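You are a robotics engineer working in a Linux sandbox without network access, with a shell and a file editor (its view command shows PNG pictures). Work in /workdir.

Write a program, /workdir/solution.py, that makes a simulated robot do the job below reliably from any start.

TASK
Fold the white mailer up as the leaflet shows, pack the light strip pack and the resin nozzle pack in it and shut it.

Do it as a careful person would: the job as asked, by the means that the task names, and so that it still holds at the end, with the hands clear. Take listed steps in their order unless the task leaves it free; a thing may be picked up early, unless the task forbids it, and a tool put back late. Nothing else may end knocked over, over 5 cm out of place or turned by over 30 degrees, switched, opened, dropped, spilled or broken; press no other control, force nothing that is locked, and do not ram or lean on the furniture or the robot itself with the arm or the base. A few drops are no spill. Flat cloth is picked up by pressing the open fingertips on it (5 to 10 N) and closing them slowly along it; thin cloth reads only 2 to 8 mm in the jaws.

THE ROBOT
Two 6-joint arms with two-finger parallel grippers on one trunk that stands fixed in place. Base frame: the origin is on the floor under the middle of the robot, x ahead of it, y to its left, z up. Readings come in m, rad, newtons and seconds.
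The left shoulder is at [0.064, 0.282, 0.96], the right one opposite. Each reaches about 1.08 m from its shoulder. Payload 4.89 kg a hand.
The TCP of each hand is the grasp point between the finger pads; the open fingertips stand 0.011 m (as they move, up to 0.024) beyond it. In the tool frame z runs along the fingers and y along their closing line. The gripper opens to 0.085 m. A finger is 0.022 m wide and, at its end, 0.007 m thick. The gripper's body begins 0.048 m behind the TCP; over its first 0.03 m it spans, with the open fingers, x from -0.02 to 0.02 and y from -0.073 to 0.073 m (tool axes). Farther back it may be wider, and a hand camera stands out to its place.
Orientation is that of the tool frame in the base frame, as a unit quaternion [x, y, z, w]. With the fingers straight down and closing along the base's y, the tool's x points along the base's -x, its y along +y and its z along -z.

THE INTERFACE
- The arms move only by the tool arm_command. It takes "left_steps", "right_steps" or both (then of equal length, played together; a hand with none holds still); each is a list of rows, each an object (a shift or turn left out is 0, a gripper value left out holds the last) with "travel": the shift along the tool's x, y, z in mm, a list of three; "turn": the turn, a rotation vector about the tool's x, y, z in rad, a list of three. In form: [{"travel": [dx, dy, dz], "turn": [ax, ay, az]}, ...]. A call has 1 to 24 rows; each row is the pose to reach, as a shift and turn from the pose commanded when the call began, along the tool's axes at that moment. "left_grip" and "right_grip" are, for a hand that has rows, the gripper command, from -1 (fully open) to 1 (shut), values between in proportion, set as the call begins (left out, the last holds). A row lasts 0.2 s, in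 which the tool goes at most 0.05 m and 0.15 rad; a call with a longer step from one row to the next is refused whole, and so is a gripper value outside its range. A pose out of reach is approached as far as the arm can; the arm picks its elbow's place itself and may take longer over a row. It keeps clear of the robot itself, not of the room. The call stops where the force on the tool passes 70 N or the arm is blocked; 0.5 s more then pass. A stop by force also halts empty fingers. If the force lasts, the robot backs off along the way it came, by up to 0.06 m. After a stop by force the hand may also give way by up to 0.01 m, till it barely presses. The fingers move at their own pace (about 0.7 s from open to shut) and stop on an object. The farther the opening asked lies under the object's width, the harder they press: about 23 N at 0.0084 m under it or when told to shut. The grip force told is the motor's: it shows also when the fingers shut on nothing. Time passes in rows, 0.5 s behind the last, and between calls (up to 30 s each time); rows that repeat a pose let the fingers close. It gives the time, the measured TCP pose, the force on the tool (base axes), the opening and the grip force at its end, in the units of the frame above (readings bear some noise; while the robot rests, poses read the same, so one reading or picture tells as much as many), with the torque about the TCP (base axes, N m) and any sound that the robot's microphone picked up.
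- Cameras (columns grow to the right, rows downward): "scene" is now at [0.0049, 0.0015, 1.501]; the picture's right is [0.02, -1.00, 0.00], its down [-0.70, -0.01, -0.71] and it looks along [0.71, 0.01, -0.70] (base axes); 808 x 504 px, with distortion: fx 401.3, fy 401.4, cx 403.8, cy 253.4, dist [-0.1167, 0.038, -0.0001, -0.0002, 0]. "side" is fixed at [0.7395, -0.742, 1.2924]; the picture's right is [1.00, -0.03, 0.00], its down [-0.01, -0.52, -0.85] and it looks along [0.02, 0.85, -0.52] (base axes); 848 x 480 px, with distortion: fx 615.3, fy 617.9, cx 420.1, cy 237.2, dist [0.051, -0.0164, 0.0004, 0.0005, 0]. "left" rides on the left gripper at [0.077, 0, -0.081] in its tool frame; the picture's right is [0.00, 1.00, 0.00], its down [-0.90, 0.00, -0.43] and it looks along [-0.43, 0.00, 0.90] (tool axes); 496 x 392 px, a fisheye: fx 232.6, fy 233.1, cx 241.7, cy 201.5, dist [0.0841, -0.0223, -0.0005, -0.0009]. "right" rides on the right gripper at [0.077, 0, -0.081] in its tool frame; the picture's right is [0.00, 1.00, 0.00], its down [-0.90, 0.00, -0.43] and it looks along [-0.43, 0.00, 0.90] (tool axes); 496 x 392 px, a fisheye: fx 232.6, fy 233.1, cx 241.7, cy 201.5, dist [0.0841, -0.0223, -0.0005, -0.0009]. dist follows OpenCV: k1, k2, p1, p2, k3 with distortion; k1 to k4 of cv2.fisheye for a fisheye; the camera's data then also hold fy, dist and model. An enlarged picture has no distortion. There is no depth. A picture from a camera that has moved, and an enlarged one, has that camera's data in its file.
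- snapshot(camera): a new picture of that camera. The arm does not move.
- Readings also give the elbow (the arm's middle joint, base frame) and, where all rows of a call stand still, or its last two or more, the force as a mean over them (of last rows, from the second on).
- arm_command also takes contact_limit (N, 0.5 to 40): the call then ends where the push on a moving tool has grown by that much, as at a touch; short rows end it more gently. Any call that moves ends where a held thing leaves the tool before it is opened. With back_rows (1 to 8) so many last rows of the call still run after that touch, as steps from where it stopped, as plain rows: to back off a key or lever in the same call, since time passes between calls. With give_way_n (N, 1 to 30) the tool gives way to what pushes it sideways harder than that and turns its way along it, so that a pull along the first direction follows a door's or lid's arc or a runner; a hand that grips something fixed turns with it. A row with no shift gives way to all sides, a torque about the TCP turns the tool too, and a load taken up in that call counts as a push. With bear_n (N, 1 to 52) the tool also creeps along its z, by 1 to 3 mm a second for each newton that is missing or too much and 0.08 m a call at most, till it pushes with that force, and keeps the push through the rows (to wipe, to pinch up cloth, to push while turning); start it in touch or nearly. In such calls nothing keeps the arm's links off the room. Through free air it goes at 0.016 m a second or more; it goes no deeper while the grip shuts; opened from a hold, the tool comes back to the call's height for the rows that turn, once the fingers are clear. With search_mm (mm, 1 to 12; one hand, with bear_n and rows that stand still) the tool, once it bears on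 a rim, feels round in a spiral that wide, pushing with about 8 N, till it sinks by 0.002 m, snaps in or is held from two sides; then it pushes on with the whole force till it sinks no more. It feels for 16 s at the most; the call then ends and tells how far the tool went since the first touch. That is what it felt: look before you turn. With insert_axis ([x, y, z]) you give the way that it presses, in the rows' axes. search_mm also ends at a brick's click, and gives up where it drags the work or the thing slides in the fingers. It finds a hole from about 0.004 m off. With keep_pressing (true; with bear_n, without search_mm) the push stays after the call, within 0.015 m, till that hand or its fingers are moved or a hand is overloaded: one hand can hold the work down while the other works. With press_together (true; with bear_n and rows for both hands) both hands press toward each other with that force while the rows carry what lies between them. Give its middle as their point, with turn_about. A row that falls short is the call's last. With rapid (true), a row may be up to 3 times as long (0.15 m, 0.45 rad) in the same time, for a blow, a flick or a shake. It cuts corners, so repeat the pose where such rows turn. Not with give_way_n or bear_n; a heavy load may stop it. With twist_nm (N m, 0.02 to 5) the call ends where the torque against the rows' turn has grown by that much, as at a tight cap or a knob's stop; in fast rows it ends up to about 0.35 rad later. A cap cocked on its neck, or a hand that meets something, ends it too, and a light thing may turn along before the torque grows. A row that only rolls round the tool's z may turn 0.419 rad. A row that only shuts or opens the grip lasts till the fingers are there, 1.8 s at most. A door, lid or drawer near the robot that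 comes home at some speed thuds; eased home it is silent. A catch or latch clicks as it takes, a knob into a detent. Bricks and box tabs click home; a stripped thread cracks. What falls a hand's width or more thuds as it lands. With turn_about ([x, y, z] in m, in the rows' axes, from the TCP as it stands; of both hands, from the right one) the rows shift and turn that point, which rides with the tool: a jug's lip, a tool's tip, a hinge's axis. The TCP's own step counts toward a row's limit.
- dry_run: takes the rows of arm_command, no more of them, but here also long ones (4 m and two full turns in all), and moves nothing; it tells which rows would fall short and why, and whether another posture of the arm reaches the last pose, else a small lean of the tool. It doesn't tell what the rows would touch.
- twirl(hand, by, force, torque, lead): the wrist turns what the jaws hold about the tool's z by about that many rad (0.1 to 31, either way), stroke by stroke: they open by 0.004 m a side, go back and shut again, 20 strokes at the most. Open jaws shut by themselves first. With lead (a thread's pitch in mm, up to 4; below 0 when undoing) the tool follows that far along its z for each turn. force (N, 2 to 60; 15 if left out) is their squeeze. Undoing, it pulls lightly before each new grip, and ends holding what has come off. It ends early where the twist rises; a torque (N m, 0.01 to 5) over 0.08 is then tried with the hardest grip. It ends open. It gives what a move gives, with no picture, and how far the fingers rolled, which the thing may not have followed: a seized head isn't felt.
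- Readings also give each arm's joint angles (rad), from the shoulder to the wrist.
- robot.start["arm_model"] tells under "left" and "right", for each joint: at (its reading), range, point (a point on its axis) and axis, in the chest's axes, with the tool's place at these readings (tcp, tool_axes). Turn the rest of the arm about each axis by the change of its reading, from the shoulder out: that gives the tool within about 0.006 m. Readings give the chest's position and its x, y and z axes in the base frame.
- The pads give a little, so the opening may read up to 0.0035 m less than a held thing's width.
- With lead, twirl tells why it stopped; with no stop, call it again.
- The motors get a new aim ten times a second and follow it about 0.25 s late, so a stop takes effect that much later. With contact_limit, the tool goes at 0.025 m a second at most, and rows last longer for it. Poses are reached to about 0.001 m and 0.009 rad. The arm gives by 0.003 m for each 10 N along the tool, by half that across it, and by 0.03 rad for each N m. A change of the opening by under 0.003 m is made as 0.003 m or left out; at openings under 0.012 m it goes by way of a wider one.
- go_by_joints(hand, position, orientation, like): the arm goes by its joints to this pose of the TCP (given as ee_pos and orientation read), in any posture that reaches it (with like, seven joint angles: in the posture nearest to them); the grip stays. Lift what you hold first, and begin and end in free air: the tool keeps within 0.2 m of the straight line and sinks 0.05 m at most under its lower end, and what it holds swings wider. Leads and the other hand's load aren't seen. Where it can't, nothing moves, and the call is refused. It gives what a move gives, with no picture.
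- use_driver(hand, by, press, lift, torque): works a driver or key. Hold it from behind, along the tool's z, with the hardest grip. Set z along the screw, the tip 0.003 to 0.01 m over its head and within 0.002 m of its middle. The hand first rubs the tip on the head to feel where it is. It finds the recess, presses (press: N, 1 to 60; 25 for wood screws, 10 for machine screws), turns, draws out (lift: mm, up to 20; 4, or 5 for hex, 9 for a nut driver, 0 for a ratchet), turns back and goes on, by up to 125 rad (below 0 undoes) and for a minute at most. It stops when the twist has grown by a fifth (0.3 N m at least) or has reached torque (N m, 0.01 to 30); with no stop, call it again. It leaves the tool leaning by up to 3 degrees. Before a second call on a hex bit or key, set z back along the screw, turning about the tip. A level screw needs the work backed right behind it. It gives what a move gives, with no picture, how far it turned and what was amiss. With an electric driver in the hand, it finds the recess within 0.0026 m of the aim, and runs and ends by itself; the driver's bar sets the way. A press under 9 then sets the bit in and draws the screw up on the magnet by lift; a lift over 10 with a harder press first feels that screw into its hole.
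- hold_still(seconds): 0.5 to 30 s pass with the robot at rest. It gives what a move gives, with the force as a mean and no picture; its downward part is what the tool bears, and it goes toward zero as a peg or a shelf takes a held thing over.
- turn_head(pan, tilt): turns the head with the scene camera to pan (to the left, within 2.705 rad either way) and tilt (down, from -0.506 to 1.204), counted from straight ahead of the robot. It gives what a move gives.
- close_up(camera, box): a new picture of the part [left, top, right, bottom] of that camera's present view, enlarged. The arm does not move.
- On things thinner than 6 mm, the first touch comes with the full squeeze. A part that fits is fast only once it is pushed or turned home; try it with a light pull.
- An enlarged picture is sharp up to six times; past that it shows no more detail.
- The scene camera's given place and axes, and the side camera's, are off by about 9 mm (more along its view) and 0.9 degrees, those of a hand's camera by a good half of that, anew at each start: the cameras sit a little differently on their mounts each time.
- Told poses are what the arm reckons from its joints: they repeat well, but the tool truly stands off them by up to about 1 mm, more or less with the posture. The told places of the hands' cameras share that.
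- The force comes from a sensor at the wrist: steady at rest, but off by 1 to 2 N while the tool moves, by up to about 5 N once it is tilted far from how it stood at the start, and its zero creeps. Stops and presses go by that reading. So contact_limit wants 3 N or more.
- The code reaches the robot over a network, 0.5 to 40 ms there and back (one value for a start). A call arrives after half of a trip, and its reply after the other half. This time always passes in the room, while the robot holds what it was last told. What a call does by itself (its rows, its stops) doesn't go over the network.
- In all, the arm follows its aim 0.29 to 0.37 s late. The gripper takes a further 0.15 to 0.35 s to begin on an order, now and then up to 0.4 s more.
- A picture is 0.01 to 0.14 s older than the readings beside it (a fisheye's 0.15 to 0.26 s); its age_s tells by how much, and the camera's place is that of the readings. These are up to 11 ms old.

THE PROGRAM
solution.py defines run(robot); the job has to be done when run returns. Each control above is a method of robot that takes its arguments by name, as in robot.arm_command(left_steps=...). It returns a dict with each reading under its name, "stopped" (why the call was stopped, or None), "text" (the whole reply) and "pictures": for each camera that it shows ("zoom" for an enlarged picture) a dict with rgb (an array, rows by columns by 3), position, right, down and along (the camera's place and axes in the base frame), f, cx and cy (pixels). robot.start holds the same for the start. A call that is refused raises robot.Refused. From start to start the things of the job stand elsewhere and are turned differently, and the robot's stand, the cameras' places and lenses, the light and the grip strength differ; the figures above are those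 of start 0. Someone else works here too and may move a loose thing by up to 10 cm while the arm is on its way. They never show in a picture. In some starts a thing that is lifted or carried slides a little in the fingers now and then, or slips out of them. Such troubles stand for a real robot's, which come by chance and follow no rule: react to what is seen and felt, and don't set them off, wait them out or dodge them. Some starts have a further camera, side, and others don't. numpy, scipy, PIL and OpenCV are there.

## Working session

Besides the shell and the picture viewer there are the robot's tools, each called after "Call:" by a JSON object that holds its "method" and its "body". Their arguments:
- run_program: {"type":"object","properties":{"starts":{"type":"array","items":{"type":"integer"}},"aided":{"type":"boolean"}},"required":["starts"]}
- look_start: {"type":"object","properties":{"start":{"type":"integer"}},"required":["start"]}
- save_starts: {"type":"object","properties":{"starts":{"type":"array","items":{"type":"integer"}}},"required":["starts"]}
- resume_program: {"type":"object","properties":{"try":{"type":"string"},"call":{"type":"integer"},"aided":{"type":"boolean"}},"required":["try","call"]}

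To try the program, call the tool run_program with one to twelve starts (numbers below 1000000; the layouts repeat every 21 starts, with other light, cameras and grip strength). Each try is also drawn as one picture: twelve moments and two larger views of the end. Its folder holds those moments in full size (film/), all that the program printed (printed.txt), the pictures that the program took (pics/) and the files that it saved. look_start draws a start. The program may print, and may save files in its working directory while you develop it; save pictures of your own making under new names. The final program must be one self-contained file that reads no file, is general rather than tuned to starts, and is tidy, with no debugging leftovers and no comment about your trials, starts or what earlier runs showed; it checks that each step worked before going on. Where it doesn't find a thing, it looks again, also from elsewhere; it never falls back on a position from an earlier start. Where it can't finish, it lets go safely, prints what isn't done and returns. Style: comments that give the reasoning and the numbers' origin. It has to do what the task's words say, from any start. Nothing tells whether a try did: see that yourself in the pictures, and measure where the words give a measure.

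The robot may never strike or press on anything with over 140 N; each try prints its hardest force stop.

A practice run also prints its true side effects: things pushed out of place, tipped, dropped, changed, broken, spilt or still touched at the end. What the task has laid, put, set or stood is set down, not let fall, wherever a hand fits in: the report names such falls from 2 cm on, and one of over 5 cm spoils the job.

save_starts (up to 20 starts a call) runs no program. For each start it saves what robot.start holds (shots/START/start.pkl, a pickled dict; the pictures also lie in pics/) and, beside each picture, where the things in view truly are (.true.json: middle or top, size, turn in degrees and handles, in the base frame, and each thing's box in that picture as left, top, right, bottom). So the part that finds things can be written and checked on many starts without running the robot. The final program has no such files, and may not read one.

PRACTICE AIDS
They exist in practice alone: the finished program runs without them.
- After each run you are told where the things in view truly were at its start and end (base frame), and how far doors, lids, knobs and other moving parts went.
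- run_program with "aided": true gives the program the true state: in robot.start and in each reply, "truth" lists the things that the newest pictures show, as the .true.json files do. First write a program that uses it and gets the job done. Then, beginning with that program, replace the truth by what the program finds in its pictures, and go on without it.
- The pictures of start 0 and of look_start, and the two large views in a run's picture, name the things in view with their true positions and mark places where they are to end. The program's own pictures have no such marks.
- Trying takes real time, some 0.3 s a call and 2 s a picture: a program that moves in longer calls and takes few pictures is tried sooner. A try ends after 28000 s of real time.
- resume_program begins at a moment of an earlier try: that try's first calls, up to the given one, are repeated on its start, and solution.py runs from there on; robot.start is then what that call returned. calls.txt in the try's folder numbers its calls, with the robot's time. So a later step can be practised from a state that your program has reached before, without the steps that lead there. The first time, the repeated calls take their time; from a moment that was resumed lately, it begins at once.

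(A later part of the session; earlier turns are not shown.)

```bash
cd /workdir && sed -n 1,270p src/d_job.py
```

```text
# ------------------------------------------------------------------------------------------------
# The job. Places follow from the mailer's shape above: the end walls stand at v = -54 and 54, the
# ears hinge at u = 84.8, the side walls at 88.2, the rim is 60.6 high, and the upright lid's tuck
# flap hinges at 164.9. The hands lean so that linkage and camera clear the card and the other hand.

# A crease of this card springs back by about 60 degrees from the farthest that it was bent (by
# half, if that was less than 120), and by less when it is held there for ten seconds.
SPRING_BACK = 60


class Job(Bench):
    def __init__(self, robot):
        super().__init__(robot)
        self.clicks_before = {}

    def fold(self, crease, bend, top, least, limit):
        """Bends a crease to `top` degrees, and on toward `limit` if it then rests at under `least`."""
        for _ in range(3):
            if self.folds[crease] >= least:
                return
            self.expect({crease: max(top - SPRING_BACK, top / 2)})
            bend(top)
            self.look()
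            top = min(top + least + 4 - self.folds[crease], limit)
        if self.folds[crease] < least - 5:
            raise Trouble(f"the {crease} does not stay folded")

    def to_edge(self):
        """With the base's middle 22 mm inside the table's edge, fingers get under the front wall and both flaps."""
        # The left flap reaches out 213 mm and has to stay off the mat. Once it is folded, the mailer moves
        # farther left: the right wrist then works low and wide, and needs that room beside the counter.
        y = self.table.left - (185 if self.locked(LEFT) else 238)
        # A finger goes under the flap at u = 178, where each degree of skew takes 3 mm of the overhang.
        self.bring_to(self.table.front + 22, y, (10, 3, 1.5) if self.folds["front"] > 60 else (10, 4, 2.6))

    def reach_under(self, side, u, edge):
        """Brings the shut fingers under card that overhangs the table up to v = edge."""
        axes = attitude(out=30, back=-35)
        self.travel(side, touching(np.array([u, edge - 20, -24]), Z, axes), 0)
        self.go(side, touching(np.array([u, edge + 12, -24]), Z, axes), step=15)

    def hold_flap(self, side):
        """Holds the mailer by the flat side flap, out of the way of walls and ears."""
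        self.hold(side, 182, 12, attitude(out=5, spin=90), 50, 30)

    # ---- leaflet, picture 1: the blank lies flat, the lid away from the robot

    def lay_out(self):
        self.park(*HAND)
        if self.table is None:
            self.find_blank()
            self.calibrate()
            self.table = Table(self.eyes.shot("scene"), self.box)
        self.to_edge()
        # All folding happens here, so this is where the cameras have to be exact.
        self.calibrate()

    # ---- picture 2: front and back wall

    def end_walls(self):
        self.to_edge()
        if self.folds["front"] < 80:
            if self.folds["back"] < 22 and self.folds["front"] < 20:
                self.crease_back()
            self.press_base()
            self.fold("front", self.front_wall, 146, 80, 153)
            self.hold_flap(LEFT)
            self.let_go(RIGHT, (0, 0, 60), (100, 0, 100))
        else:
            self.hold_flap(LEFT)
        self.look()
        # Past 151 degrees the lid would strike the front wall.
        self.fold("back", self.back_wall, 145, 80, 151)
        self.let_go(LEFT, (30, 0, 100))

    def crease_back(self):
        """No finger gets under the lid while it lies flat. So the back wall is held down and the overhanging
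        front is lifted by 75 degrees: laid down again, the blank keeps its lid 30 degrees up."""
        def under(angle):
            c, s = cos_sin(angle)
            return touching(np.array([35, 54 - 152 * c, 1.4 + 152 * s]), s * V + c * Z, attitude(out=30, back=-35))

        self.hold(LEFT, 40, 90, attitude(out=10, spin=90), 24, 20)
        self.reach_under(RIGHT, 35, -113)
        self.expect({"back": 31})
        self.go(RIGHT, *map(under, np.linspace(0, 75, 12)), step=12, still=5)
        self.log('base up', RIGHT)  #dev
        self.go(RIGHT, *map(under, np.linspace(75, 20, 6)), step=20)
        self.go(RIGHT, self.here(RIGHT, (0, -45, 0)))
        self.let_go(LEFT, (80, 0, 140))

    def press_base(self):
        """The lid's weight may have tipped the base up: the fingers bring it down along an arc about the crease."""
        axes = attitude(back=4)
        arc = [tips_at((32, 65 - 42 * c, 3 + 42 * s), axes, 60) for c, s in map(cos_sin, (60, 45, 30, 12))]
        self.travel(RIGHT, (arc[0][0] + 40 * Z, axes), 60, height=220)
        self.go(RIGHT, *arc, step=6)
        self.press(RIGHT, 28)
        self.check_place("back", mm=20)

    def front_wall(self, top):
        def push(angle):
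            c, s = cos_sin(angle)
            return touching(np.array([35, -54 - 45 * c, 1.4 + 45 * s]), s * V + c * Z,
                            attitude(out=30, back=np.interp(angle, (30, 130), (-35, -15))))

        self.reach_under(LEFT, 35, -113)
        self.go(LEFT, *map(push, np.linspace(0, 130, 14)), step=8, still=2)
        self.overbend(LEFT, push, -1, top)
        self.go(LEFT, self.here(LEFT, (20, -30, 30)), self.here(LEFT, (150, -30, 100)))

    def back_wall(self, top):
        def push(angle, u=50):
            # The fingers start under the lid's far end, where the gap is widest, and slide down toward the wall.
            c, s = cos_sin(angle)
            radius = np.interp(angle, (45, 85, 130), (180, 145, 70))
            return touching(np.array([u, 54 + radius * c, 1.4 + radius * s]), -s * V + c * Z,
                            attitude(out=np.interp(angle, (110, 145), (58, 35)),
                                     back=np.interp(angle, (30, 70, 100), (-10, 22, 10))))

        self.travel(RIGHT, push(16, 120), 0)
        self.go(RIGHT, push(16), step=20)
        self.go(RIGHT, *map(push, np.linspace(16, 130, 20)), step=12, still=2)
        self.overbend(RIGHT, push, 1, top)
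        self.go(RIGHT, self.here(RIGHT, (130, 0, 20)))

    def overbend(self, side, push, end, top):
        """Bends a wall on from 130 degrees until the fingertip, as measured, holds it at `top`.

        From 130 degrees on the ears meet the flaps and push back, and the arm gives under that load.
        """
        asked = 130
        for _ in range(5):
            point, axes = self.box.local_pose(self.hands.pose(side), side)
            corners = point + axes @ [0, 0, tip_depth(0)] + fingertip(0) @ axes.T
            outward, up = end * corners[:, 1] - 54, corners[:, 2] - 1.4
            reached = np.degrees(np.arctan2(up, outward) + 1.4 / np.hypot(up, outward)).max()
            if reached > top - 0.7 or np.linalg.norm(self.hands.force(side)) > 30:
                break
            way = np.linspace(asked, asked + (top - reached) * 1.2, 4)
            self.go(side, *map(push, way[1:]), step=3, still=3)
            asked = way[-1]
        self.log('over %.1f %.1f' % (asked, reached), side)  #dev
        self.hands.wait(12)
        self.go(side, *map(push, np.linspace(asked, 70, 14)), step=15)

    # ---- picture 3: the four ears

    def ears(self, side):
        self.to_edge()
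        self.hold_flap(-side)
        self.look("front", "back")
        for end, name in ((1, "back"), (-1, "front")):
            # From 65 degrees on, the rising side wall pushes an ear the rest of the way.
            self.fold(f"{HAND[side]} {name} ear", partial(self.ear, side, end), 150, 65, 165)
        self.let_go(-side, (30, 0, 100))

    def ear(self, side, end, top):
        def push(angle):
            c, s = cos_sin(angle)
            radius = np.interp(angle, (70, 110), (42, 36))
            if end < 0:
                axes = attitude(out=np.interp(angle, (0, 90, 140), (15, 25, 20)),
                                back=np.interp(angle, (0, 90, 140), (-15, -5, 5)))
            else:
                axes = attitude(out=np.interp(angle, (40, 90, 140), (45, 32, 20)),
                                back=np.interp(angle, (0, 40, 90, 140), (12, 8, -7, -17)))
            point, axes = touching(np.array([84.8 + radius * c, end * (54 - radius * s), 10]),
                                   -s * U - end * c * V, axes)
            # A push high up would fold the wall instead of the ear: the fingertip runs 3 mm over the card.
            lowest = (point + axes @ [0, 0, tip_depth(0)] + fingertip(0) @ axes.T)[:, 2].min()
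            return point + Z * (CARD + 3.2 - lowest), axes

        # Overbending the wall leaves its ears up to 25 degrees bent back; the fingers come down behind that.
        start = push(-48)
        self.travel(side, (start[0] + [50, 0, 30], start[1]), 0, height=130)
        self.go(side, start, step=20)
        self.go(side, *map(push, np.linspace(-48, 90, 10)), step=6)
        self.go(side, *map(push, np.linspace(90, top, 6)), step=5, still=3)
        self.hands.wait(5)
        self.go(side, *map(push, np.linspace(top, 60, 8)), step=8)
        self.go(side, self.here(side, (60, 0, 50)))

    # ---- pictures 4 and 5: the side walls go up, roll in over the ears and lock in the base

    def locked(self, side):
        """The tabs cannot be seen in their slots, but they click as they go home."""
        return self.hands.clicks > self.clicks_before.get(side, np.inf)

    def side_wall(self, side):
        wall = f"{HAND[side]} wall"
        if not self.locked(side):
            self.to_edge()
            self.hold(-side, 46, -3, attitude(out=11, spin=90), 24, 24)
            # At 43 degrees there is room for the open hand between the flap and the table.
            self.fold(wall, partial(self.raise_side, side), 93, 43, 100)
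            self.roll_side(side)
            self.lock(side)
        self.folds.update({f"{HAND[side]} {name}": 90 for name in ("top", "inner", "front ear", "back ear")})
        self.expect({wall: 90, "front": 88, "back": 86})
        self.look()
        if not self.locked(side) or self.folds[wall] < 80:
            raise Trouble(f"the {wall} has not locked")

    def raise_side(self, side, top):
        """Lifts the flap by the part that overhangs the table, so that it stays half up."""
        def push(angle):
            c, s = cos_sin(angle)
            return touching(np.array([88.2 + 90 * c, np.interp(angle, (20, 60), (-38, -25)), 1.4 + 90 * s]),
                            -s * U + c * Z, attitude(out=30, back=-35))

        self.reach_under(side, 178, -50)
        self.go(side, *map(push, np.linspace(0, 50, 6)), step=10)
        self.go(side, *map(push, np.linspace(50, top, 6)), step=6, still=10)
        self.log('side up', side)  #dev
        self.go(side, *map(push, np.linspace(top, 33, 6)), step=15)
        self.go(side, self.here(side, (40, -50, 0)))

    def roll_side(self, side):
        """The inboard finger of the open hand rolls the flap up and over; the other comes to stand outside it."""
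        def push(angle):
            """`angle` counts on from the outer wall's 90 degrees through both top creases."""
            outer, roll = min(angle, 90), max(angle - 90, 0)
            place = np.array([88.2, 10, 1.4])
            for length, slope in ((58.9, outer), (7, outer + roll / 2),
                                  (np.interp(roll, (0, 90, 120, 135), (36, 30, 35, 44)), outer + roll)):
                c, s = cos_sin(slope)
                place = place + length * np.array([c, 0, s])
            out = np.interp(angle, (40, 90, 135, 180, 210, 225), (55, 50, 40, 25, 15, 8))
            return touching(place, -s * U + c * Z, attitude(out=out, back=-38), 40)

        start = push(39)
        self.travel(side, (start[0] + [30, 0, 15], start[1]), 40, height=170)
        self.go(side, start, step=20)
        self.go(side, *map(push, np.r_[np.linspace(39, 90, 5), np.linspace(90, 225, 13)]), step=7, still=2)
        self.fine('rolled', side)  #dev

    def lock(self, side):
        """The jaws draw the inner wall upright, and the palm presses the top strip till the tabs click."""
        self.clicks_before[side] = self.hands.clicks
        # Leaning 38 degrees, the palm meets the 62 mm high wall before the fingertips meet the base.
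        axes = attitude(back=-38)
        # The inner finger keeps its place behind the card while the hand moves to the wall's middle, u = 84.7.
        self.go(side, tips_at((69.6, 18, 20), axes, 40), step=4, still=2)
        self.go(side, tips_at((79, 18, 19), axes, 22), opening=22, step=3, still=2)
        self.go(side, tips_at((84.7, 18, 22), axes, 12), opening=12, step=3, still=4)
        self.go(side, self.here(side, (0, 0, -15)), step=2, contact_limit=6)
        self.fine('touch', side)  #dev
        self.clamp(side)
        self.bear(side, 25, still=14, keep_pressing=True)
        self.fine('bear', side)  #dev
        self.let_go(-side, (0, 0, 60), (130, -20, 110))
        if not self.locked(side) and not self.locked(-side):
            self.square_walls(-side)
        if self.locked(side) and self.folds["lid"] > -5:
            self.lid_back(-side)
        for force in (32, 40, 46):
            if not self.locked(side):
                self.bear(side, 5, opening=13, still=8)
                self.clamp(side)
                self.bear(side, force, still=20)
                self.fine('bear', side)  #dev
            if not self.locked(side):
                # Tabs that were drawn too far spring back across their slots.
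                self.bear(side, force, opening=13, still=20)
                self.fine('open', side)  #dev
        self.unclamp(side)
```

```bash
cd /workdir && sed -n 270,531p src/d_job.py; cat dev/build.py; cat dev/aid.py
```

```text
    def clamp(self, side):
        """The tabs stand over their slots once the jaws read under 10 mm. A harder grip would only brake the press."""
        asked = 8.7
        for _ in range(4):
            self.go(side, opening=asked, still=7)
            if self.locked(side) or self.hands.opening(side) < 10:
                return
            asked -= self.hands.opening(side) - 9.2

    def square_walls(self, side):
        """End walls that lean outward lift their ears' tips, and these keep the top strip from going down.
        The free hand pinches the two tips on its own side and brings them down: that squares both walls."""
        axes = attitude(back=-33)
        self.travel(side, tips_at((89, 8, 22), axes, 36), 36, height=130)
        self.go(side, tips_at((86, 8, 22), axes), opening=0, step=2, still=5)
        self.go(side, self.here(side, (0, 0, -17)), step=1, contact_limit=12)
        self.fine('ears down', -side)  #dev
        self.unclamp(side)
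        self.fine('ears off', -side)  #dev

    def unclamp(self, side):
        self.open_jaws(side, 36)
        self.let_go(side)
        point = np.r_[self.here(side)[0][:2], 130]
        self.go(side, (point, attitude(back=-15)), (point + [110, 0, 20], attitude(back=-15)), step=25)

    def lid_back(self, side):
        """Bends the lid till it rests 10 degrees back, clear of the other flap and of the hands over the box."""
        def push(angle):
            c, s = cos_sin(angle)
            return touching(np.array([50, 54 + 85 * c, 60.6 + 85 * s]), s * V - c * Z, attitude(out=25, back=-25))

        self.travel(side, push(108), 0, height=170)
        self.expect({"lid": -10})
        self.go(side, *map(push, np.linspace(108, 53, 7)), step=10, still=10)
        self.log('lid back', side)  #dev
        self.go(side, push(85), push(108), (push(108)[0] + [120, -30, 20], push(108)[1]))

    # ---- the packs go in side by side

    def inboard(self):
        """The whole box stands on the table, and far enough from the trunk for the hands to lean over it."""
        self.bring_to(max(690, self.table.front + 62), max(self.table.left - 238, -20), (25, 24, 8))

    def packed(self, name):
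        """Whether the head sees the pack's colour through the box's mouth; a pack inside fills a tenth of it."""
        mouth = self.box.point([(-76, -50, 61), (76, -50, 61), (76, 50, 61), (-76, 50, 61)])
        camera = self.eyes.zoom(mouth)
        inside = np.zeros(camera.picture["rgb"].shape[:2], "u1")
        cv2.fillConvexPoly(inside, camera.project(mouth).astype("i4"), 1)
        share = (coloured(camera, name, self.eyes.greys["scene"]) & inside).sum() / inside.sum()
        note('  share', name, round(share, 3))  #dev
        return share > 0.04

    def pack_in(self, name):
        self.inboard()
        if self.packed(name):
            return
        second = any(self.packed(other) for other in PACKS if other != name)
        if second:
            self.nudge()
        self.pick(name, self.find_pack(name))
        # The linkage is 122 mm wide at the rim's height, the mouth 160: the hand has 20 mm to either side.
        axes, u = attitude(back=-15), -20 if second else 19
        point, held = self.here(RIGHT)
        # Low over the table, so that a slip does no harm: round the lid's wing, and up only beside the wall.
        clear = max(point[0], 235)
        self.carry((np.array([clear, *point[1:]]), held), tips_at((clear, -8, 34), axes, 48),
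                   tips_at((175, -8, 34), axes, 48))
        self.pack_under_hand(name, self.box.origin[2] + 25)  #dev
        self.look()
        self.carry(self.here(RIGHT, (0, 0, 54)), tips_at((u, -8, 88), axes, 48), tips_at((u, 3, 84), axes, 48))
        self.feel_to(RIGHT, tips_at((u, 5, 42), axes, 48), 6)
        self.set_down()
        self.pack_under_hand(name, self.box.origin[2] + CARD)  #dev
        self.go(RIGHT, tips_at((235, -8, 110), axes))
        self.look()
        if not self.packed(name):
            raise Trouble(f"the {name} is not in the box")

    def nudge(self):
        """The open hand fits only into the middle of the box, so the first pack is pushed aside.

        It ends at u = 70, short of where the lid's wing comes down.
        """
        axes = attitude(back=-15)
        self.approach(RIGHT, tips_at((-24, -5, 80), axes), 0, 120)
        if not self.go(RIGHT, tips_at((-24, 5, 32), axes), tips_at((-24, 5, 9), axes), step=4, contact_limit=5):
            self.go(RIGHT, tips_at((10, 5, 9), axes), step=4, still=2, contact_limit=8)
        self.go(RIGHT, self.here(RIGHT, (-4, 0, 3)), self.here(RIGHT, (-4, 0, 80)), step=15)
        self.go(RIGHT, tips_at((235, -8, 110), axes))

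    # ---- picture 6: the lid's wings and its tuck flap

    def hold_tuck(self, side):
        """Pinches the tuck flap, stands the lid upright and presses it on the back wall: that holds lid and box."""
        axes = attitude(back=-5, spin=90)
        grip = tips_at((20, 54, 183), axes)
        lid = self.folds["back"] + self.folds["lid"] - 90
        astride = on_lid(grip, lid)[0]
        self.approach(side, (astride + [0, 6, 45], axes), 70, astride[2] + 45)
        self.feel_to(side, (astride, axes), 6)
        self.pinch(side, "tuck flap")
        self.expect({"lid": -2, "tuck": 4})
        self.go(side, *[(on_lid(grip, angle)[0], axes) for angle in np.linspace(lid, 0, 4)], step=8)
        self.bear(side, 12, still=6, keep_pressing=True)
        self.look()

    def wings(self, side):
        self.inboard()
        self.hold_tuck(-side)
        # A wing that rests at under 80 degrees would come down on the side wall.
        self.fold(f"{HAND[side]} wing", partial(self.wing, side), 152, 80, 165)
        self.open_jaws(-side, 50)
        self.let_go(-side, (0, 0, 25), (170, -60, 35))
        self.expect({"lid": -5, "tuck": 0})

    def wing(self, side, top):
        def push(angle):
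            c, s = cos_sin(angle)
            axes = turn(Z, np.interp(angle, (0, 90, 150), (15, -15, -45))) @ attitude(out=65)
            return touching(np.array([77.1 + 36 * c, 54 - 36 * s, 118]), -s * U - c * V, axes)

        start = push(-40)
        self.travel(side, (start[0] + [60, 10, 20], start[1]), 0, height=170)
        self.go(side, start, step=20)
        self.go(side, *map(push, np.linspace(-40, 90, 10)), step=6)
        self.go(side, *map(push, np.linspace(90, top, 6)), step=5, still=3)
        self.hands.wait(10)
        self.go(side, *map(push, np.linspace(top, 65, 8)), step=8)
        self.go(side, self.here(side, (70, -10, 20)))

    def bend_tuck(self, top):
        """The pinching hand tips forward about the crease; the lid leans back 20 degrees to keep the wrist clear."""
        def pose(angle):
            hinge, swing = np.array([20, 54, 164.9]), turn(U, angle)
            return on_lid(tips_at(hinge + swing @ (18 * Z), swing @ attitude(back=-5, spin=90)), -20 * angle / top)

        self.hold_tuck(RIGHT)
        self.hands.aim[RIGHT] = self.hands.pose(RIGHT)
        self.expect({"lid": -9, "tuck": top / 2})
        self.go(RIGHT, *map(pose, np.linspace(0, top, 12)), step=15)
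        self.log('tuck bent', RIGHT)  #dev
        self.hands.wait(10)
        self.go(RIGHT, *map(pose, np.linspace(top, top - 55, 6)), step=15)
        self.open_jaws(RIGHT, 24)
        point, axes = self.here(RIGHT)
        self.go(RIGHT, (point - 50 * axes[:, 2], axes), step=15)
        self.go(RIGHT, self.here(RIGHT, (150, 0, 20)))

    # ---- picture 7: shut

    def close(self):
        if self.folds["lid"] < 45:
            self.inboard()
            # The left hand holds the box by the top of its wall, leaning out of the lid's way.
            self.approach(LEFT, tips_at((91, -3, 74), attitude(out=32, spin=90), 70), 70, 130)
            self.press(LEFT, 25, depth=26)
            self.check_place()
            # Half a right angle is enough for a fingertip to take the tuck flap from above.
            self.fold("tuck", self.bend_tuck, 102, 35, 108)
            self.tuck_in()
            self.let_go(LEFT, (120, 0, 80))
        else:
            self.look()
            self.travel(RIGHT, on_top(50, 0), 34)
            self.go(RIGHT, on_top(72, 0), on_top(86, 5), step=5)
        # The lid comes to lie on the ears and the front wall at 92 degrees. Held there, its crease sets.
        self.go(RIGHT, on_top(93, 5), step=2, contact_limit=15, still=2)
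        self.log('lid home', RIGHT)  #dev
        self.hands.wait(10)
        self.go(RIGHT, self.here(RIGHT, (0, 0, 25)), step=5)
        self.go(RIGHT, self.here(RIGHT, (200, 0, 100)))
        self.park(*HAND)
        self.hands.wait(10)
        self.look()
        if not self.lid_is_down():
            raise Trouble("the lid is not shut")

    def tuck_in(self, opening=34, bend=114):
        """Brings the lid down with the tuck flap held at 114 degrees, so that it passes inside the front wall."""
        def on_tuck(lid, tuck, axes, radius):
            c, s = cos_sin(lid + tuck)
            hinge = on_lid((np.array([0, 54, 164.9]), axes), lid)[0]
            return touching(hinge + radius * np.array([0, -s, c]), np.array([0, -c, -s]), axes, opening)

        def astride(lid, lean):
            """One fingertip on the tuck flap and one on the lid: the corner between them cannot open."""
            axes = attitude(back=lean, spin=90)
            point = on_tuck(lid, bend, axes, 30)[0]
            outside, along_tuck = turn(U, lid) @ V, turn(U, lid + bend) @ Z
            rear = point + axes @ [0, -opening / 2, tip_depth(opening)]
            gap = (rear - LID_HINGE) @ outside - CARD / 2
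            return point - along_tuck * gap / (along_tuck @ outside), axes

        way = [on_tuck(lid, tuck, attitude(back=lean, spin=90), 34)
               for lid, tuck, lean in np.linspace((-8, 15, -8), (8, bend, 0), 10)]
        self.travel(RIGHT, way[0], opening, height=240)
        self.expect({"lid": 0, "tuck": 55})
        self.go(RIGHT, *way, step=6)
        self.go(RIGHT, *[astride(lid, min(0, 38 - lid)) for lid in np.linspace(8, 68, 13)], step=6, still=2)
        self.log('lid 68', RIGHT)  #dev
        # At 68 degrees the flap's edge is 10 mm below the rim. The front finger lifts off, the rear one goes on.
        self.go(RIGHT, *[on_top(*pair) for pair in np.linspace((68, -30), (72, 0), 5)], step=5, still=2)
        self.go(RIGHT, *[on_top(*pair) for pair in np.linspace((72, 0), (86, 5), 4)], step=5, still=2)
        self.folds.update({"lid": 90, "tuck": 90})
        self.unsure.clear()

    def lid_is_down(self):
        """A lid that stands 4 degrees open shows the shaded tuck flap where its own front strip should be."""
        strips = self.box.point([[(u, v, 62) for u in range(-60, 61, 10)] for v in (0, -45)])
        camera = self.eyes.zoom(np.vstack(strips))
        middle, front = np.median(camera.whiteness(camera.project(strips)), axis=1)
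        note('  lid', middle, front)  #dev
        return front > 0.88 * middle and not any(map(self.packed, PACKS))

    def steps(self):
        return [("lay the blank at the table's edge", self.lay_out),
                ("fold the front and back walls", self.end_walls),
                *[(f"fold the {HAND[side]} ears", partial(self.ears, side)) for side in HAND],
                *[(f"fold and lock the {HAND[side]} wall", partial(self.side_wall, side)) for side in (LEFT, RIGHT)],
                *[(f"pack the {name}", partial(self.pack_in, name)) for name in PACKS],
                *[(f"fold the lid's {HAND[side]} wing", partial(self.wings, side)) for side in HAND],
                ("shut the lid", self.close)]


LID_HINGE = np.array([0, 54, 60.6])


def on_lid(pose, angle):
    """A pose written for the upright lid, carried along as the lid closes by `angle`."""
    swing = turn(U, angle)
    return LID_HINGE + swing @ (pose[0] - LID_HINGE), swing @ pose[1]


def on_top(angle, lean):
    """The pose with the rear finger on the lid, 73 mm from its hinge, and the front one 34 mm nearer the edge."""
    rear = on_lid((np.array([0, 54 + CARD / 2, 134]), np.eye(3)), angle)[0]
    return tips_at(rear, attitude(back=lean, spin=90), 34, -17)


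def run(robot):
    """Each step begins by looking and skips what is done, so after a trouble it is simply tried again."""
    job = Job(robot)
    steps, troubles = job.steps(), 0
    steps = job.resumed(steps)  #dev
    while steps:
        name, step = steps[0]
        try:
            job.begins(name)  #dev
            step()
            steps, troubles = steps[1:], 0
        except Trouble as trouble:
            troubles += 1
            print(f"While trying to {name}: {trouble}.")
            job.troubled()  #dev
            job.withdraw()
            if troubles > 3:
                print("Not done:", "; ".join(name for name, _ in steps))
                return
    print("The mailer is folded, packed and shut.")
"""build.py final | dev [NAME=VALUE ...] [state.pkl] [extra.py]"""
import sys,glob
src=''.join(open(f).read() for f in sorted(glob.glob('/workdir/src/*.py')))
if sys.argv[1]=='final': src=''.join(l for l in src.splitlines(True) if not l.rstrip().endswith('#dev'))
else:
    src+=open('/workdir/dev/aid.py').read()
    for a in sys.argv[2:]:
        if a.endswith('.pkl'): src+='RESUME.append(%r)\n'%open(a,'rb').read()
        elif a.endswith('.py'): src+=open('/workdir/dev/'+a).read()
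        else: src+=a+'\n'
open('/workdir/solution.py','w').write(src)
compile(src,'solution.py','exec')


# ================================ development hooks ================================
import pickle, time
np.set_printoptions(precision=1, suppress=True, linewidth=200)
RESUME = []
QUIET = False
SHORT = {'front wall': 'front', 'back wall': 'back', 'lid': 'lid', 'tuck flap': 'tuck'}
for s_ in ('right ', 'left '):
    for a_, b_ in (('front ear', 'front ear'), ('back ear', 'back ear'), ('lid wing', 'wing'), ('outer wall', 'wall'), ('wall top', 'top'), ('inner wall', 'inner')):
        SHORT[s_ + a_] = s_ + b_
def ab(n): return n if ' ' not in n else n[0].upper() + {'front ear': 'fe', 'back ear': 'be', 'wing': 'wing', 'wall': 'out', 'top': 'top', 'inner': 'in'}[n.split(' ', 1)[1]]
def t_angles(T): return {SHORT[t['name'][13:]]: t['now'] for t in T if 'now' in t and t['name'][13:] in SHORT}
def t_thing(T, name='white mailer'):
    for t in T:
        if t['name'] == name: return t
ARM_MODEL = {'left': {'at': [-0.03421, 0.32201, 0.0, 1.42384, 1.74411, 1.56765, -0.03264], 'range': [[-2.96706, 2.96706], [-1.65806, 1.95477], [0.0, 0.0], [0.03491, 2.86234], [-1.15192, 4.76475], [-2.96706, 2.96706], [-3.05433, 3.05433]], 'point': [[0.06, 0.42, 0.0], [0.0647, 0.2821, 0.0], [0.0647, 0.2821, 0.0], [0.1947, 0.4176, 0.4031], [0.5805, 0.4308, 0.3348], [0.5848, 0.3038, 0.3348], [0.6846, 0.3069, 0.2346]], 'axis': [[0.0, 0.0, -1.0], [-0.0341, 0.9994, 0.0], [0.0, 0.0, 0.0], [-0.0341, 0.9994, 0.0], [0.0341, -0.9994, 0.0], [0.9994, 0.0341, -0.0019], [0.0018, 0.0032, 1.0]], 'slides': [False, False, False, False, False, False, False], 'tcp': [0.6843, 0.3065, 0.0926], 'tool_axes': [[-1.0, -0.0015, 0.0018], [-0.0015, 1.0, -0.0032], [-0.0018, -0.0032, -1.0]]}, 'right': {'at': [-0.12095, 0.29339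, 0.0, 1.65667, 1.94883, 1.57149, -0.1206], 'range': [[-2.96706, 2.96706], [-1.65806, 1.95477], [0.0, 0.0], [0.03491, 2.86234], [-1.15192, 4.76475], [-2.96706, 2.96706], [-3.05433, 3.05433]], 'point': [[0.06, -0.42, 0.0], [0.0766, -0.283, 0.0], [0.0766, -0.283, 0.0], [0.1828, -0.4279, 0.4068], [0.5443, -0.4718, 0.2617], [0.5597, -0.3457, 0.2617], [0.6588, -0.3579, 0.1616]], 'axis': [[0.0, 0.0, 1.0], [0.1206, 0.9927, 0.0], [0.0, 0.0, 0.0], [0.1206, 0.9927, 0.0], [-0.1206, -0.9927, 0.0], [-0.9927, 0.1206, 0.0012], [-0.0013, -0.0006, -1.0]], 'slides': [False, False, False, False, False, False, False], 'tcp': [0.6586, -0.3579, 0.0195], 'tool_axes': [[-1.0, 0.0004, 0.0013], [0.0004, 1.0, -0.0006], [-0.0013, -0.0006, -1.0]]}}
class Proxy:
    def __init__(s, r): s.r = r; s.start = {'arm_model': ARM_MODEL, **r.start}; s.Refused = r.Refused; s.n = 0; s.T = r.start.get('truth', []); s.t0 = time.time()
    def __getattr__(s, k):
        f = getattr(s.r, k)
        def g(**a):
            s.n += 1; r = f(**a)
            if k in ('snapshot', 'close_up'): s.T = r.get('truth', [])
            return r
        return g
def note(*a):
    with open('full.log', 'a') as f: print(*a, file=f)
def keep(kind, **d):
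    with open('data.pkl', 'ab') as f: pickle.dump((kind, d), f)
def slim(p):
    p = {k: v for k, v in p.items() if k != 'white'}
    p['rgb'] = cv2.imencode('.png', p['rgb'])[1]
    if 'hands' in p: p['hands'] = cv2.imencode('.png', p['hands'])[1]
    return p
def truth_text(self, box):
    T = self.hands.robot.T; m = t_thing(T); A = t_angles(T)
    d = '' if m is None else ' box %s %.0f t%s' % (box.local(np.array(m['centre']) * 1000).round().astype(int), wrap(m['yaw'] - box.yaw), m['tilt'])
    old = getattr(self, 'old', {}); ch = {k: v for k, v in A.items() if abs(v - old.get(k, 0)) >= 1.5}
    self.old = {**old, **ch}
    return d + ' ' + ' '.join(f'{ab(k)}={v:.0f}' for k, v in ch.items())
def _log(self, tag, side=RIGHT):
    H = self.hands; p, R = self.box.local_pose(H.pose(side), side); w = H.opening(side)
    F = self.box.axes.T @ H.force(side) * [side, 1, 1]
    if not QUIET: self.eyes.zoom(self.box.point([(-200, -110, 0), (200, 110, 220)]))
    note(f"  {tag}: #{H.robot.n} t={H.reply['time_s']:.0f}", (p + R @ [0, 0, tip_depth(w)]).round().astype(int), 'F', F.round().astype(int), 'w%.0f' % w + ('' if QUIET else truth_text(self, self.box)))
def _seen(self, camera, creases, box, folds, share):
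    T = self.hands.robot.T; A = t_angles(T)
    keep('look', n=self.hands.robot.n, pic=slim(camera.picture), error=self.eyes.errors['scene'], box=(self.box.origin, self.box.yaw), folds=dict(self.folds), creases=creases, truth=T)
    err = ' '.join(f'{ab(k)}:{folds[k]:.0f}/{A.get(k, np.nan):.0f}' for k in folds if k in creases or abs(folds[k] - A.get(k, folds[k])) > 5)
    note(f'  look #{self.hands.robot.n} {share:.2f} moved', self.box.local(box.origin)[:2].round().astype(int), '%.1f' % (box.yaw - self.box.yaw), '|' + truth_text(self, box), '|', err)
def _calibrated(self, pictures, first, x, scenes):
    keep('cal', pics=[slim(p) for p in pictures], first=slim(first.picture), x=x, truth=self.hands.robot.T)
    note('  calibrated', x[:4], np.round(x[4:], 2).tolist(), ['%.2f' % (a / max(b, 1)) for a, b in (agreement(*p) for p in scenes(x))], truth_text(self, Frame(x[:3], x[3])))
def _pack_seen(self, camera, name, height, found):
    t = t_thing(self.hands.robot.T, name); H = self.hands
    keep('pack', n=H.robot.n, pic=slim(camera.picture), error=self.eyes.errors['right'], name=name, height=height, grey=self.eyes.greys['right'], truth=t, pose=H.pose(RIGHT))
    s = '' if t is None else 'true %s %.0f t%s' % (self.box.local(np.array(t['centre']) * 1000).round(), wrap(t['yaw'] - self.box.yaw - 90, 180), t['tilt'])
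    note(f'  {name} #{H.robot.n}', s, ['%.1f %s %.0f' % (m, self.box.local(f.origin)[:2], wrap(f.yaw - self.box.yaw, 180)) for m, f in found[:2]])
def _begins(self, name):
    H = self.hands; e = self.eyes
    st = dict(name=name, time=H.reply['time_s'], n=H.robot.n, box=(self.box.origin, self.box.yaw), folds=self.folds, unsure=self.unsure, table=self.table and vars(self.table), errors=e.errors, greys=e.greys,
              wide=e.wide and {**{k: v for k, v in e.wide.items() if k != 'white'}, 'rgb': e.wide['rgb'].shape}, aim=H.aim, clicks=(H.clicks, self.clicks_before), old=getattr(self, 'old', {}))
    pickle.dump(st, open('state_%d.pkl' % H.robot.n, 'wb'))
    note(f"== {name} #{H.robot.n} t={H.reply['time_s']:.0f} real {time.time() - H.robot.t0:.0f}", st['table'] and {k: round(v) for k, v in st['table'].items() if k != 'corners'} if 'front and' in name else '')
def _resumed(self, steps):
    if not RESUME: return steps
    st = min(map(pickle.loads, RESUME), key=lambda st: sum(np.linalg.norm(st['aim'][s][0] - self.hands.pose(s)[0]) for s in HAND) + abs(st.get('time', self.hands.reply['time_s']) - self.hands.reply['time_s']))
    self.hands.robot.n = st['n']; self.box = Frame(*st['box']); self.folds = st['folds']; self.unsure = st.get('unsure', set()); self.old = st['old']
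    self.hands.clicks, self.clicks_before = st.get('clicks', (0, {}))
    if st['table']: self.table = Table.__new__(Table); vars(self.table).update(st['table'])
    e = self.eyes; e.errors = st['errors']; e.greys = st['greys']; e.wide = st['wide'] and {**st['wide'], 'rgb': np.zeros(st['wide']['rgb'], 'u1')}; self.hands.aim = st['aim']
    return steps[[n for n, _ in steps].index(st['name']):]
def _troubled(self):
    import traceback, sys
    note('TROUBLE', sys.exc_info()[1], [f'{f.name}:{f.lineno}' for f in traceback.extract_tb(sys.exc_info()[2])][1:])
    if self.eyes.wide: self.log('trouble')
    self.count = getattr(self, 'count', 0) + 1
    if self.count > MAX_TROUBLES: raise SystemExit
MAX_TROUBLES = 1
def setup(robot):
    p = Proxy(robot); job = Job(p); job.resumed(job.steps()); H = job.hands
    H.aim = {s: H.pose(s) for s in HAND}
    return p, job, H
def true_box(job):
    job.eyes.zoom(job.box.point([(-200, -110, 0), (200, 110, 220)])); m = t_thing(job.hands.robot.T)
    job.box = Frame([m['centre'][0]*1000, m['centre'][1]*1000, 730], m['yaw'])
def fine(job, tag, side):
    H = job.hands; p, R = job.box.local_pose(H.pose(side), side); w = H.opening(side)
    F = job.box.axes.T @ H.force(side) * [side, 1, 1]
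    job.eyes.zoom(job.box.point([(-200, -110, 0), (200, 110, 220)])); A = t_angles(H.robot.T)
    o, t, i = (A.get(f'{HAND[side]} {n}', np.nan) for n in ('wall', 'top', 'inner'))
    tab = np.array([88.2, 1.4]) + 58.9 * np.array(cos_sin(o)) + 7 * np.array(cos_sin(o + t)) + 59.2 * np.array(cos_sin(o + t + i))
    note(f"  {tag}: #{H.robot.n}", (p + R @ [0, 0, tip_depth(w)]).round(1), 'F', F.round().astype(int), 'w%.1f g%.1f' % (w, H.read(side, 'grip_force')), 'out %.1f top %.1f in %.1f' % (o, t, i), 'tab', tab.round(1),
         'fe %.0f be %.0f front %.1f back %.1f' % tuple(A.get(k, np.nan) for k in (f'{HAND[side]} front ear', f'{HAND[side]} back ear', 'front', 'back')))
Bench.fine = fine
Bench.log = _log; Bench.seen = _seen; Bench.calibrated = _calibrated; Bench.pack_seen = _pack_seen; Bench.begins = _begins; Bench.resumed = _resumed; Bench.troubled = _troubled
Bench.touched = lambda self, p, w: note('  felt %.1f w%.0f' % ((p[0] + p[1] @ [0, 0, tip_depth(w)])[2] - CARD, w))
_call = Hands.call
def _logged_call(self, rows, openings, options):
    why = _call(self, rows, openings, options)
    heard = re.findall('heard:.*', self.reply['text'])
    if heard: note('    #%d' % self.robot.n, heard)
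    with open('calls.log', 'a') as f:
        extra = [l for l in self.reply['text'].split('\n') if not re.match(r'(left_|right_|time_s|chest|head|truth|(left|right) joints allow)', l)]
        f.write('#%d t=%.1f %s n=%d %s %s e=%s F=%s | %s\n' % (self.robot.n, self.reply['time_s'], list(rows), len(next(iter(rows.values()))), openings, {k: v for k, v in options.items() if k != 'insert_axis'},
                [(self.pose(s)[0] - self.aim[s][0]).round(1).tolist() for s in rows], [self.force(s).round().tolist() for s in HAND], ' '.join(extra)[:400]))
    return why
Hands.call = _logged_call
_run = run
def run(robot):
    p = Proxy(robot)
    try: _run(p)
    except SystemExit: pass
    note('END #%d real %.0f' % (p.n, time.time() - p.t0))
```

```bash
cd /workdir && python3 dev/build.py final && cp solution.py /tmp/sol070.py && cp -r src /tmp/src070 && grep -c '#dev' solution.py; wc -l solution.py
```

```text
0
1608 solution.py
```

Call:
{"method": "run_program", "body": {"starts": [200,201,202,203,204,205,206,207,208,210,211,212]}}

```text
start 200: the program ran to its end; ended at 1137 s after 549 calls; force stops 1, the hardest at 70 N; side effects: none; picture: runs/070_start200/film.png
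truly, at the start (base frame, m): white mailer middle [0.86, 0.032, 0.731], turned 114.0 degrees; light strip pack middle [0.781, -0.272, 0.738], turned 107.0 degrees; white mailer inside top [0.856, 0.03, 0.733], turned 114.0 degrees; resin nozzle pack middle [0.993, -0.311, 0.738], turned 27.0 degrees; white mailer right lid wing middle [0.668, 0.053, 0.731], turned to 0.0 degrees (shut 90.0, open 0.0); white mailer right back ear middle [0.74, 0.097, 0.731], turned to 0.0 degrees (shut 90.0, open 0.0); white mailer right inner wall middle [0.784, 0.198, 0.731], turned to 0.0 degrees (shut 90.0, open 0.0); white mailer right wall top middle [0.797, 0.169, 0.731], turned to 0.0 degrees (shut 90.0, open 0.0); white mailer right outer wall middle [0.811, 0.139, 0.731], turned to -0.0 degrees (shut 90.0, open 0.0); white mailer lid middle [0.709, -0.037, 0.731], turned to -0.0 degrees (shut 90.0, open 0.0); white mailer left lid wing middle [0.75, -0.127, 0.731], turned to 0.0 degrees (shut 90.0, open 0.0); white mailer tuck flap middle [0.638, -0.069, 0.731], turned to -0.0 degrees (shut 90.0, open 0.0); white mailer back wall middle [0.784, -0.003, 0.731], turned to -0.0 degrees (shut 90.0, open 0.0); water bottle middle [0.46, -0.7, 0.976], turned -180.0 degrees; white mailer right front ear middle [0.889, 0.165, 0.731], turned to -0.0 degrees (shut 90.0, open 0.0); white mailer left back ear middle [0.83, -0.101, 0.731], turned to 0.0 degrees (shut 90.0, open 0.0)
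truly, at the end (base frame, m): white mailer middle [0.764, 0.05, 0.731], turned -90.0 degrees; light strip pack middle [0.764, 0.003, 0.741], turned 179.0 degrees; white mailer inside top [0.768, 0.05, 0.733], turned -90.0 degrees; resin nozzle pack middle [0.764, 0.069, 0.741], turned 0.0 degrees; water bottle middle [0.46, -0.7, 0.976], turned -180.0 degrees; rinsing glass middle [0.46, -0.84, 0.938], turned -180.0 degrees; blue polish bottle middle [0.77, 0.725, 0.767], turned -90.0 degrees; paint drawer middle [0.42, -0.757, 0.698], slid to 0.0 (shut 0.0, open 0.33)
truly, parts that move: white mailer right lid wing turns from 90 (shut) to 0 (open) degrees: 0 at the start, 0 to 154.5 on the way, 92.1 at the end; white mailer right back ear turns from 90 (shut) to 0 (open) degrees: 0 at the start, -20.4 to 146.3 on the way, 89.5 at the end; white mailer right inner wall turns from 90 (shut) to 0 (open) degrees: 0 at the start, 0 to 109.6 on the way, 88.4 at the end; white mailer right wall top turns from 90 (shut) to 0 (open) degrees: 0 at the start, -0.1 to 99.4 on the way, 90.9 at the end; white mailer right outer wall turns from 90 (shut) to 0 (open) degrees: -0 at the start, -0 to 90.4 on the way, 89.5 at the end; white mailer lid turns from 90 (shut) to 0 (open) degrees: -0 at the start, -26.8 to 8.1 on the way, -8.2 at the end; white mailer left lid wing turns from 90 (shut) to 0 (open) degrees: 0 at the start, 0 to 154.9 on the way, 92.1 at the end; white mailer tuck flap turns from 90 (shut) to 0 (open) degrees: -0 at the start, -0 to 107.5 on the way, 54.7 at the end
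While trying to fold the front and back walls: a hand was stopped (stopped in row 7 (right hand): the force on the tool passed its limit at 70 N (the readings are from after the stop); the commanded pose is now the measured one).
While trying to shut the lid: a hand was stopped (out of reach).
While trying to shut the lid: a hand was stopped (out of reach).
While trying to shut the lid: a hand was stopped (out of reach).
While trying to shut the lid: a hand was stopped (out of reach).
Not done: shut the lid

start 201: the program ran to its end; ended at 940 s after 445 calls; force stops 0; side effects: none; picture: runs/070_start201/film.png
truly, at the start (base frame, m): white mailer middle [0.75, 0.025, 0.731], turned -122.0 degrees; light strip pack middle [0.703, -0.235, 0.738], turned -23.0 degrees; white mailer inside top [0.753, 0.023, 0.733], turned -122.0 degrees; resin nozzle pack middle [0.916, -0.33, 0.738], turned 77.0 degrees; white mailer left front ear middle [0.738, 0.161, 0.731], turned to -0.0 degrees (shut 90.0, open 0.0); white mailer front wall middle [0.68, 0.07, 0.731], turned to 0.0 degrees (shut 90.0, open 0.0); white mailer right inner wall middle [0.652, -0.13, 0.731], turned to 0.0 degrees (shut 90.0, open 0.0); white mailer right wall top middle [0.67, -0.102, 0.731], turned to 0.0 degrees (shut 90.0, open 0.0); white mailer right back ear middle [0.762, -0.11, 0.731], turned to 0.0 degrees (shut 90.0, open 0.0); white mailer right front ear middle [0.623, -0.023, 0.731], turned to -0.0 degrees (shut 90.0, open 0.0); white mailer left outer wall middle [0.813, 0.125, 0.731], turned to -0.0 degrees (shut 90.0, open 0.0); white mailer right outer wall middle [0.687, -0.074, 0.731], turned to -0.0 degrees (shut 90.0, open 0.0); white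 mailer right lid wing middle [0.838, -0.146, 0.731], turned to 0.0 degrees (shut 90.0, open 0.0); white mailer left wall top middle [0.83, 0.153, 0.731], turned to 0.0 degrees (shut 90.0, open 0.0); white mailer left inner wall middle [0.848, 0.18, 0.731], turned to 0.0 degrees (shut 90.0, open 0.0); white mailer left back ear middle [0.877, 0.074, 0.731], turned to 0.0 degrees (shut 90.0, open 0.0)
truly, at the end (base frame, m): white mailer middle [0.701, 0.046, 0.731], turned -89.0 degrees; light strip pack middle [0.704, 0.0, 0.741], turned 1.0 degrees; white mailer inside top [0.705, 0.047, 0.733], turned -89.0 degrees; resin nozzle pack middle [0.7, 0.066, 0.741], turned 2.0 degrees; water bottle middle [0.36, -0.7, 0.976], turned 180.0 degrees; blue polish bottle middle [0.67, 0.725, 0.767], turned -90.0 degrees; white paint jar middle [0.48, -0.71, 0.69], turned -105.0 degrees; duster middle [0.836, 0.465, 0.746], its own corners [[0.791, 0.57, 0.733], [0.886, 0.509, 0.733], [0.779, 0.371, 0.733], [0.861, 0.462, 0.747]], 27% lying open; white mailer left wall top middle [0.7, 0.132, 0.791], turned to 88.8 degrees (shut 90.0, open 0.0); white mailer left front ear middle [0.669, 0.131, 0.76], turned to 89.5 degrees (shut 90.0, open 0.0)
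truly, parts that move: white mailer left front ear turns from 90 (shut) to 0 (open) degrees: -0 at the start, -21.2 to 149.7 on the way, 89.5 at the end; white mailer front wall turns from 90 (shut) to 0 (open) degrees: 0 at the start, 0 to 143.9 on the way, 89.4 at the end; white mailer right inner wall turns from 90 (shut) to 0 (open) degrees: 0 at the start, 0 to 109.4 on the way, 88.8 at the end; white mailer right wall top turns from 90 (shut) to 0 (open) degrees: 0 at the start, -0.1 to 99.4 on the way, 90.5 at the end; white mailer right back ear turns from 90 (shut) to 0 (open) degrees: 0 at the start, -18 to 147.1 on the way, 89.5 at the end; white mailer right front ear turns from 90 (shut) to 0 (open) degrees: -0 at the start, -21.2 to 146.9 on the way, 89.5 at the end; white mailer left outer wall turns from 90 (shut) to 0 (open) degrees: -0 at the start, -0 to 91.7 on the way, 89.5 at the end; white mailer right outer wall turns from 90 (shut) to 0 (open) degrees: -0 at the start, -0 to 90.4 on the way, 89.5 at the end
The mailer is folded, packed and shut.

start 202: the program ran to its end; ended at 1007 s after 491 calls; force stops 0; side effects: none; picture: runs/070_start202/film.png
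truly, at the start (base frame, m): white mailer middle [0.785, -0.01, 0.731], turned 9.0 degrees; light strip pack middle [0.705, -0.225, 0.738], turned 163.0 degrees; white mailer inside top [0.785, -0.006, 0.733], turned 9.0 degrees; resin nozzle pack middle [0.882, -0.208, 0.738], turned -29.0 degrees; white mailer left lid wing middle [0.663, 0.139, 0.731], turned to 0.0 degrees (shut 90.0, open 0.0); white mailer left back ear middle [0.665, 0.055, 0.731], turned to 0.0 degrees (shut 90.0, open 0.0); white mailer tuck flap middle [0.748, 0.231, 0.731], turned to -0.0 degrees (shut 90.0, open 0.0); white mailer lid middle [0.76, 0.154, 0.731], turned to -0.0 degrees (shut 90.0, open 0.0); white mailer left front ear middle [0.69, -0.107, 0.731], turned to -0.0 degrees (shut 90.0, open 0.0); white mailer back wall middle [0.773, 0.073, 0.731], turned to -0.0 degrees (shut 90.0, open 0.0); white mailer left wall top middle [0.636, -0.033, 0.731], turned to -0.0 degrees (shut 90.0, open 0.0); white mailer left inner wall middle [0.604, -0.038, 0.731], turned to -0.0 degrees (shut 90.0, open 0.0); white mailer left outer wall middle [0.669, -0.028, 0.731], turned to -0.0 degrees (shut 90.0, open 0.0); white mailer right lid wing middle [0.857, 0.169, 0.731], turned to 0.0 degrees (shut 90.0, open 0.0); water bottle middle [0.36, -0.7, 0.976], turned -180.0 degrees; white mailer front wall middle [0.798, -0.092, 0.731], turned to 0.0 degrees (shut 90.0, open 0.0)
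truly, at the end (base frame, m): white mailer middle [0.704, 0.05, 0.731], turned -90.0 degrees; light strip pack middle [0.704, 0.004, 0.741], turned 180.0 degrees; white mailer inside top [0.708, 0.05, 0.733], turned -90.0 degrees; resin nozzle pack middle [0.703, 0.07, 0.741], turned 0.0 degrees; water bottle middle [0.36, -0.7, 0.976], turned -180.0 degrees; blue polish bottle middle [0.67, 0.725, 0.767], turned -90.0 degrees; white paint jar middle [0.48, -0.71, 0.69], turned -105.0 degrees; duster middle [0.836, 0.466, 0.746], its own corners [[0.791, 0.57, 0.733], [0.886, 0.51, 0.733], [0.779, 0.372, 0.733], [0.861, 0.462, 0.747]], 27% lying open; white mailer left wall top middle [0.703, 0.135, 0.791], turned to 88.4 degrees (shut 90.0, open 0.0); white mailer left front ear middle [0.673, 0.135, 0.76], turned to 89.5 degrees (shut 90.0, open 0.0)
truly, parts that move: white mailer left lid wing turns from 90 (shut) to 0 (open) degrees: 0 at the start, 0 to 154.5 on the way, 91.4 at the end; white mailer left back ear turns from 90 (shut) to 0 (open) degrees: 0 at the start, -18.4 to 147.1 on the way, 89.5 at the end; white mailer tuck flap turns from 90 (shut) to 0 (open) degrees: -0 at the start, -0 to 121.4 on the way, 88 at the end; white mailer lid turns from 90 (shut) to 0 (open) degrees: -0 at the start, -26.4 to 91.5 on the way, 91.5 at the end; white mailer left front ear turns from 90 (shut) to 0 (open) degrees: -0 at the start, -23.9 to 144.2 on the way, 89.5 at the end; white mailer back wall turns from 90 (shut) to 0 (open) degrees: -0 at the start, -0 to 144.3 on the way, 91 at the end; white mailer left wall top turns from 90 (shut) to 0 (open) degrees: -0 at the start, -0.2 to 89.8 on the way, 88.4 at the end; white mailer left inner wall turns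 from 90 (shut) to 0 (open) degrees: -0 at the start, -0 to 120.5 on the way, 90.9 at the end
While trying to lay the blank at the table's edge: the light strip pack is not where it was.
The mailer is folded, packed and shut.

start 203: the program ran to its end; ended at 983 s after 464 calls; force stops 0; side effects: none; picture: runs/070_start203/film.png
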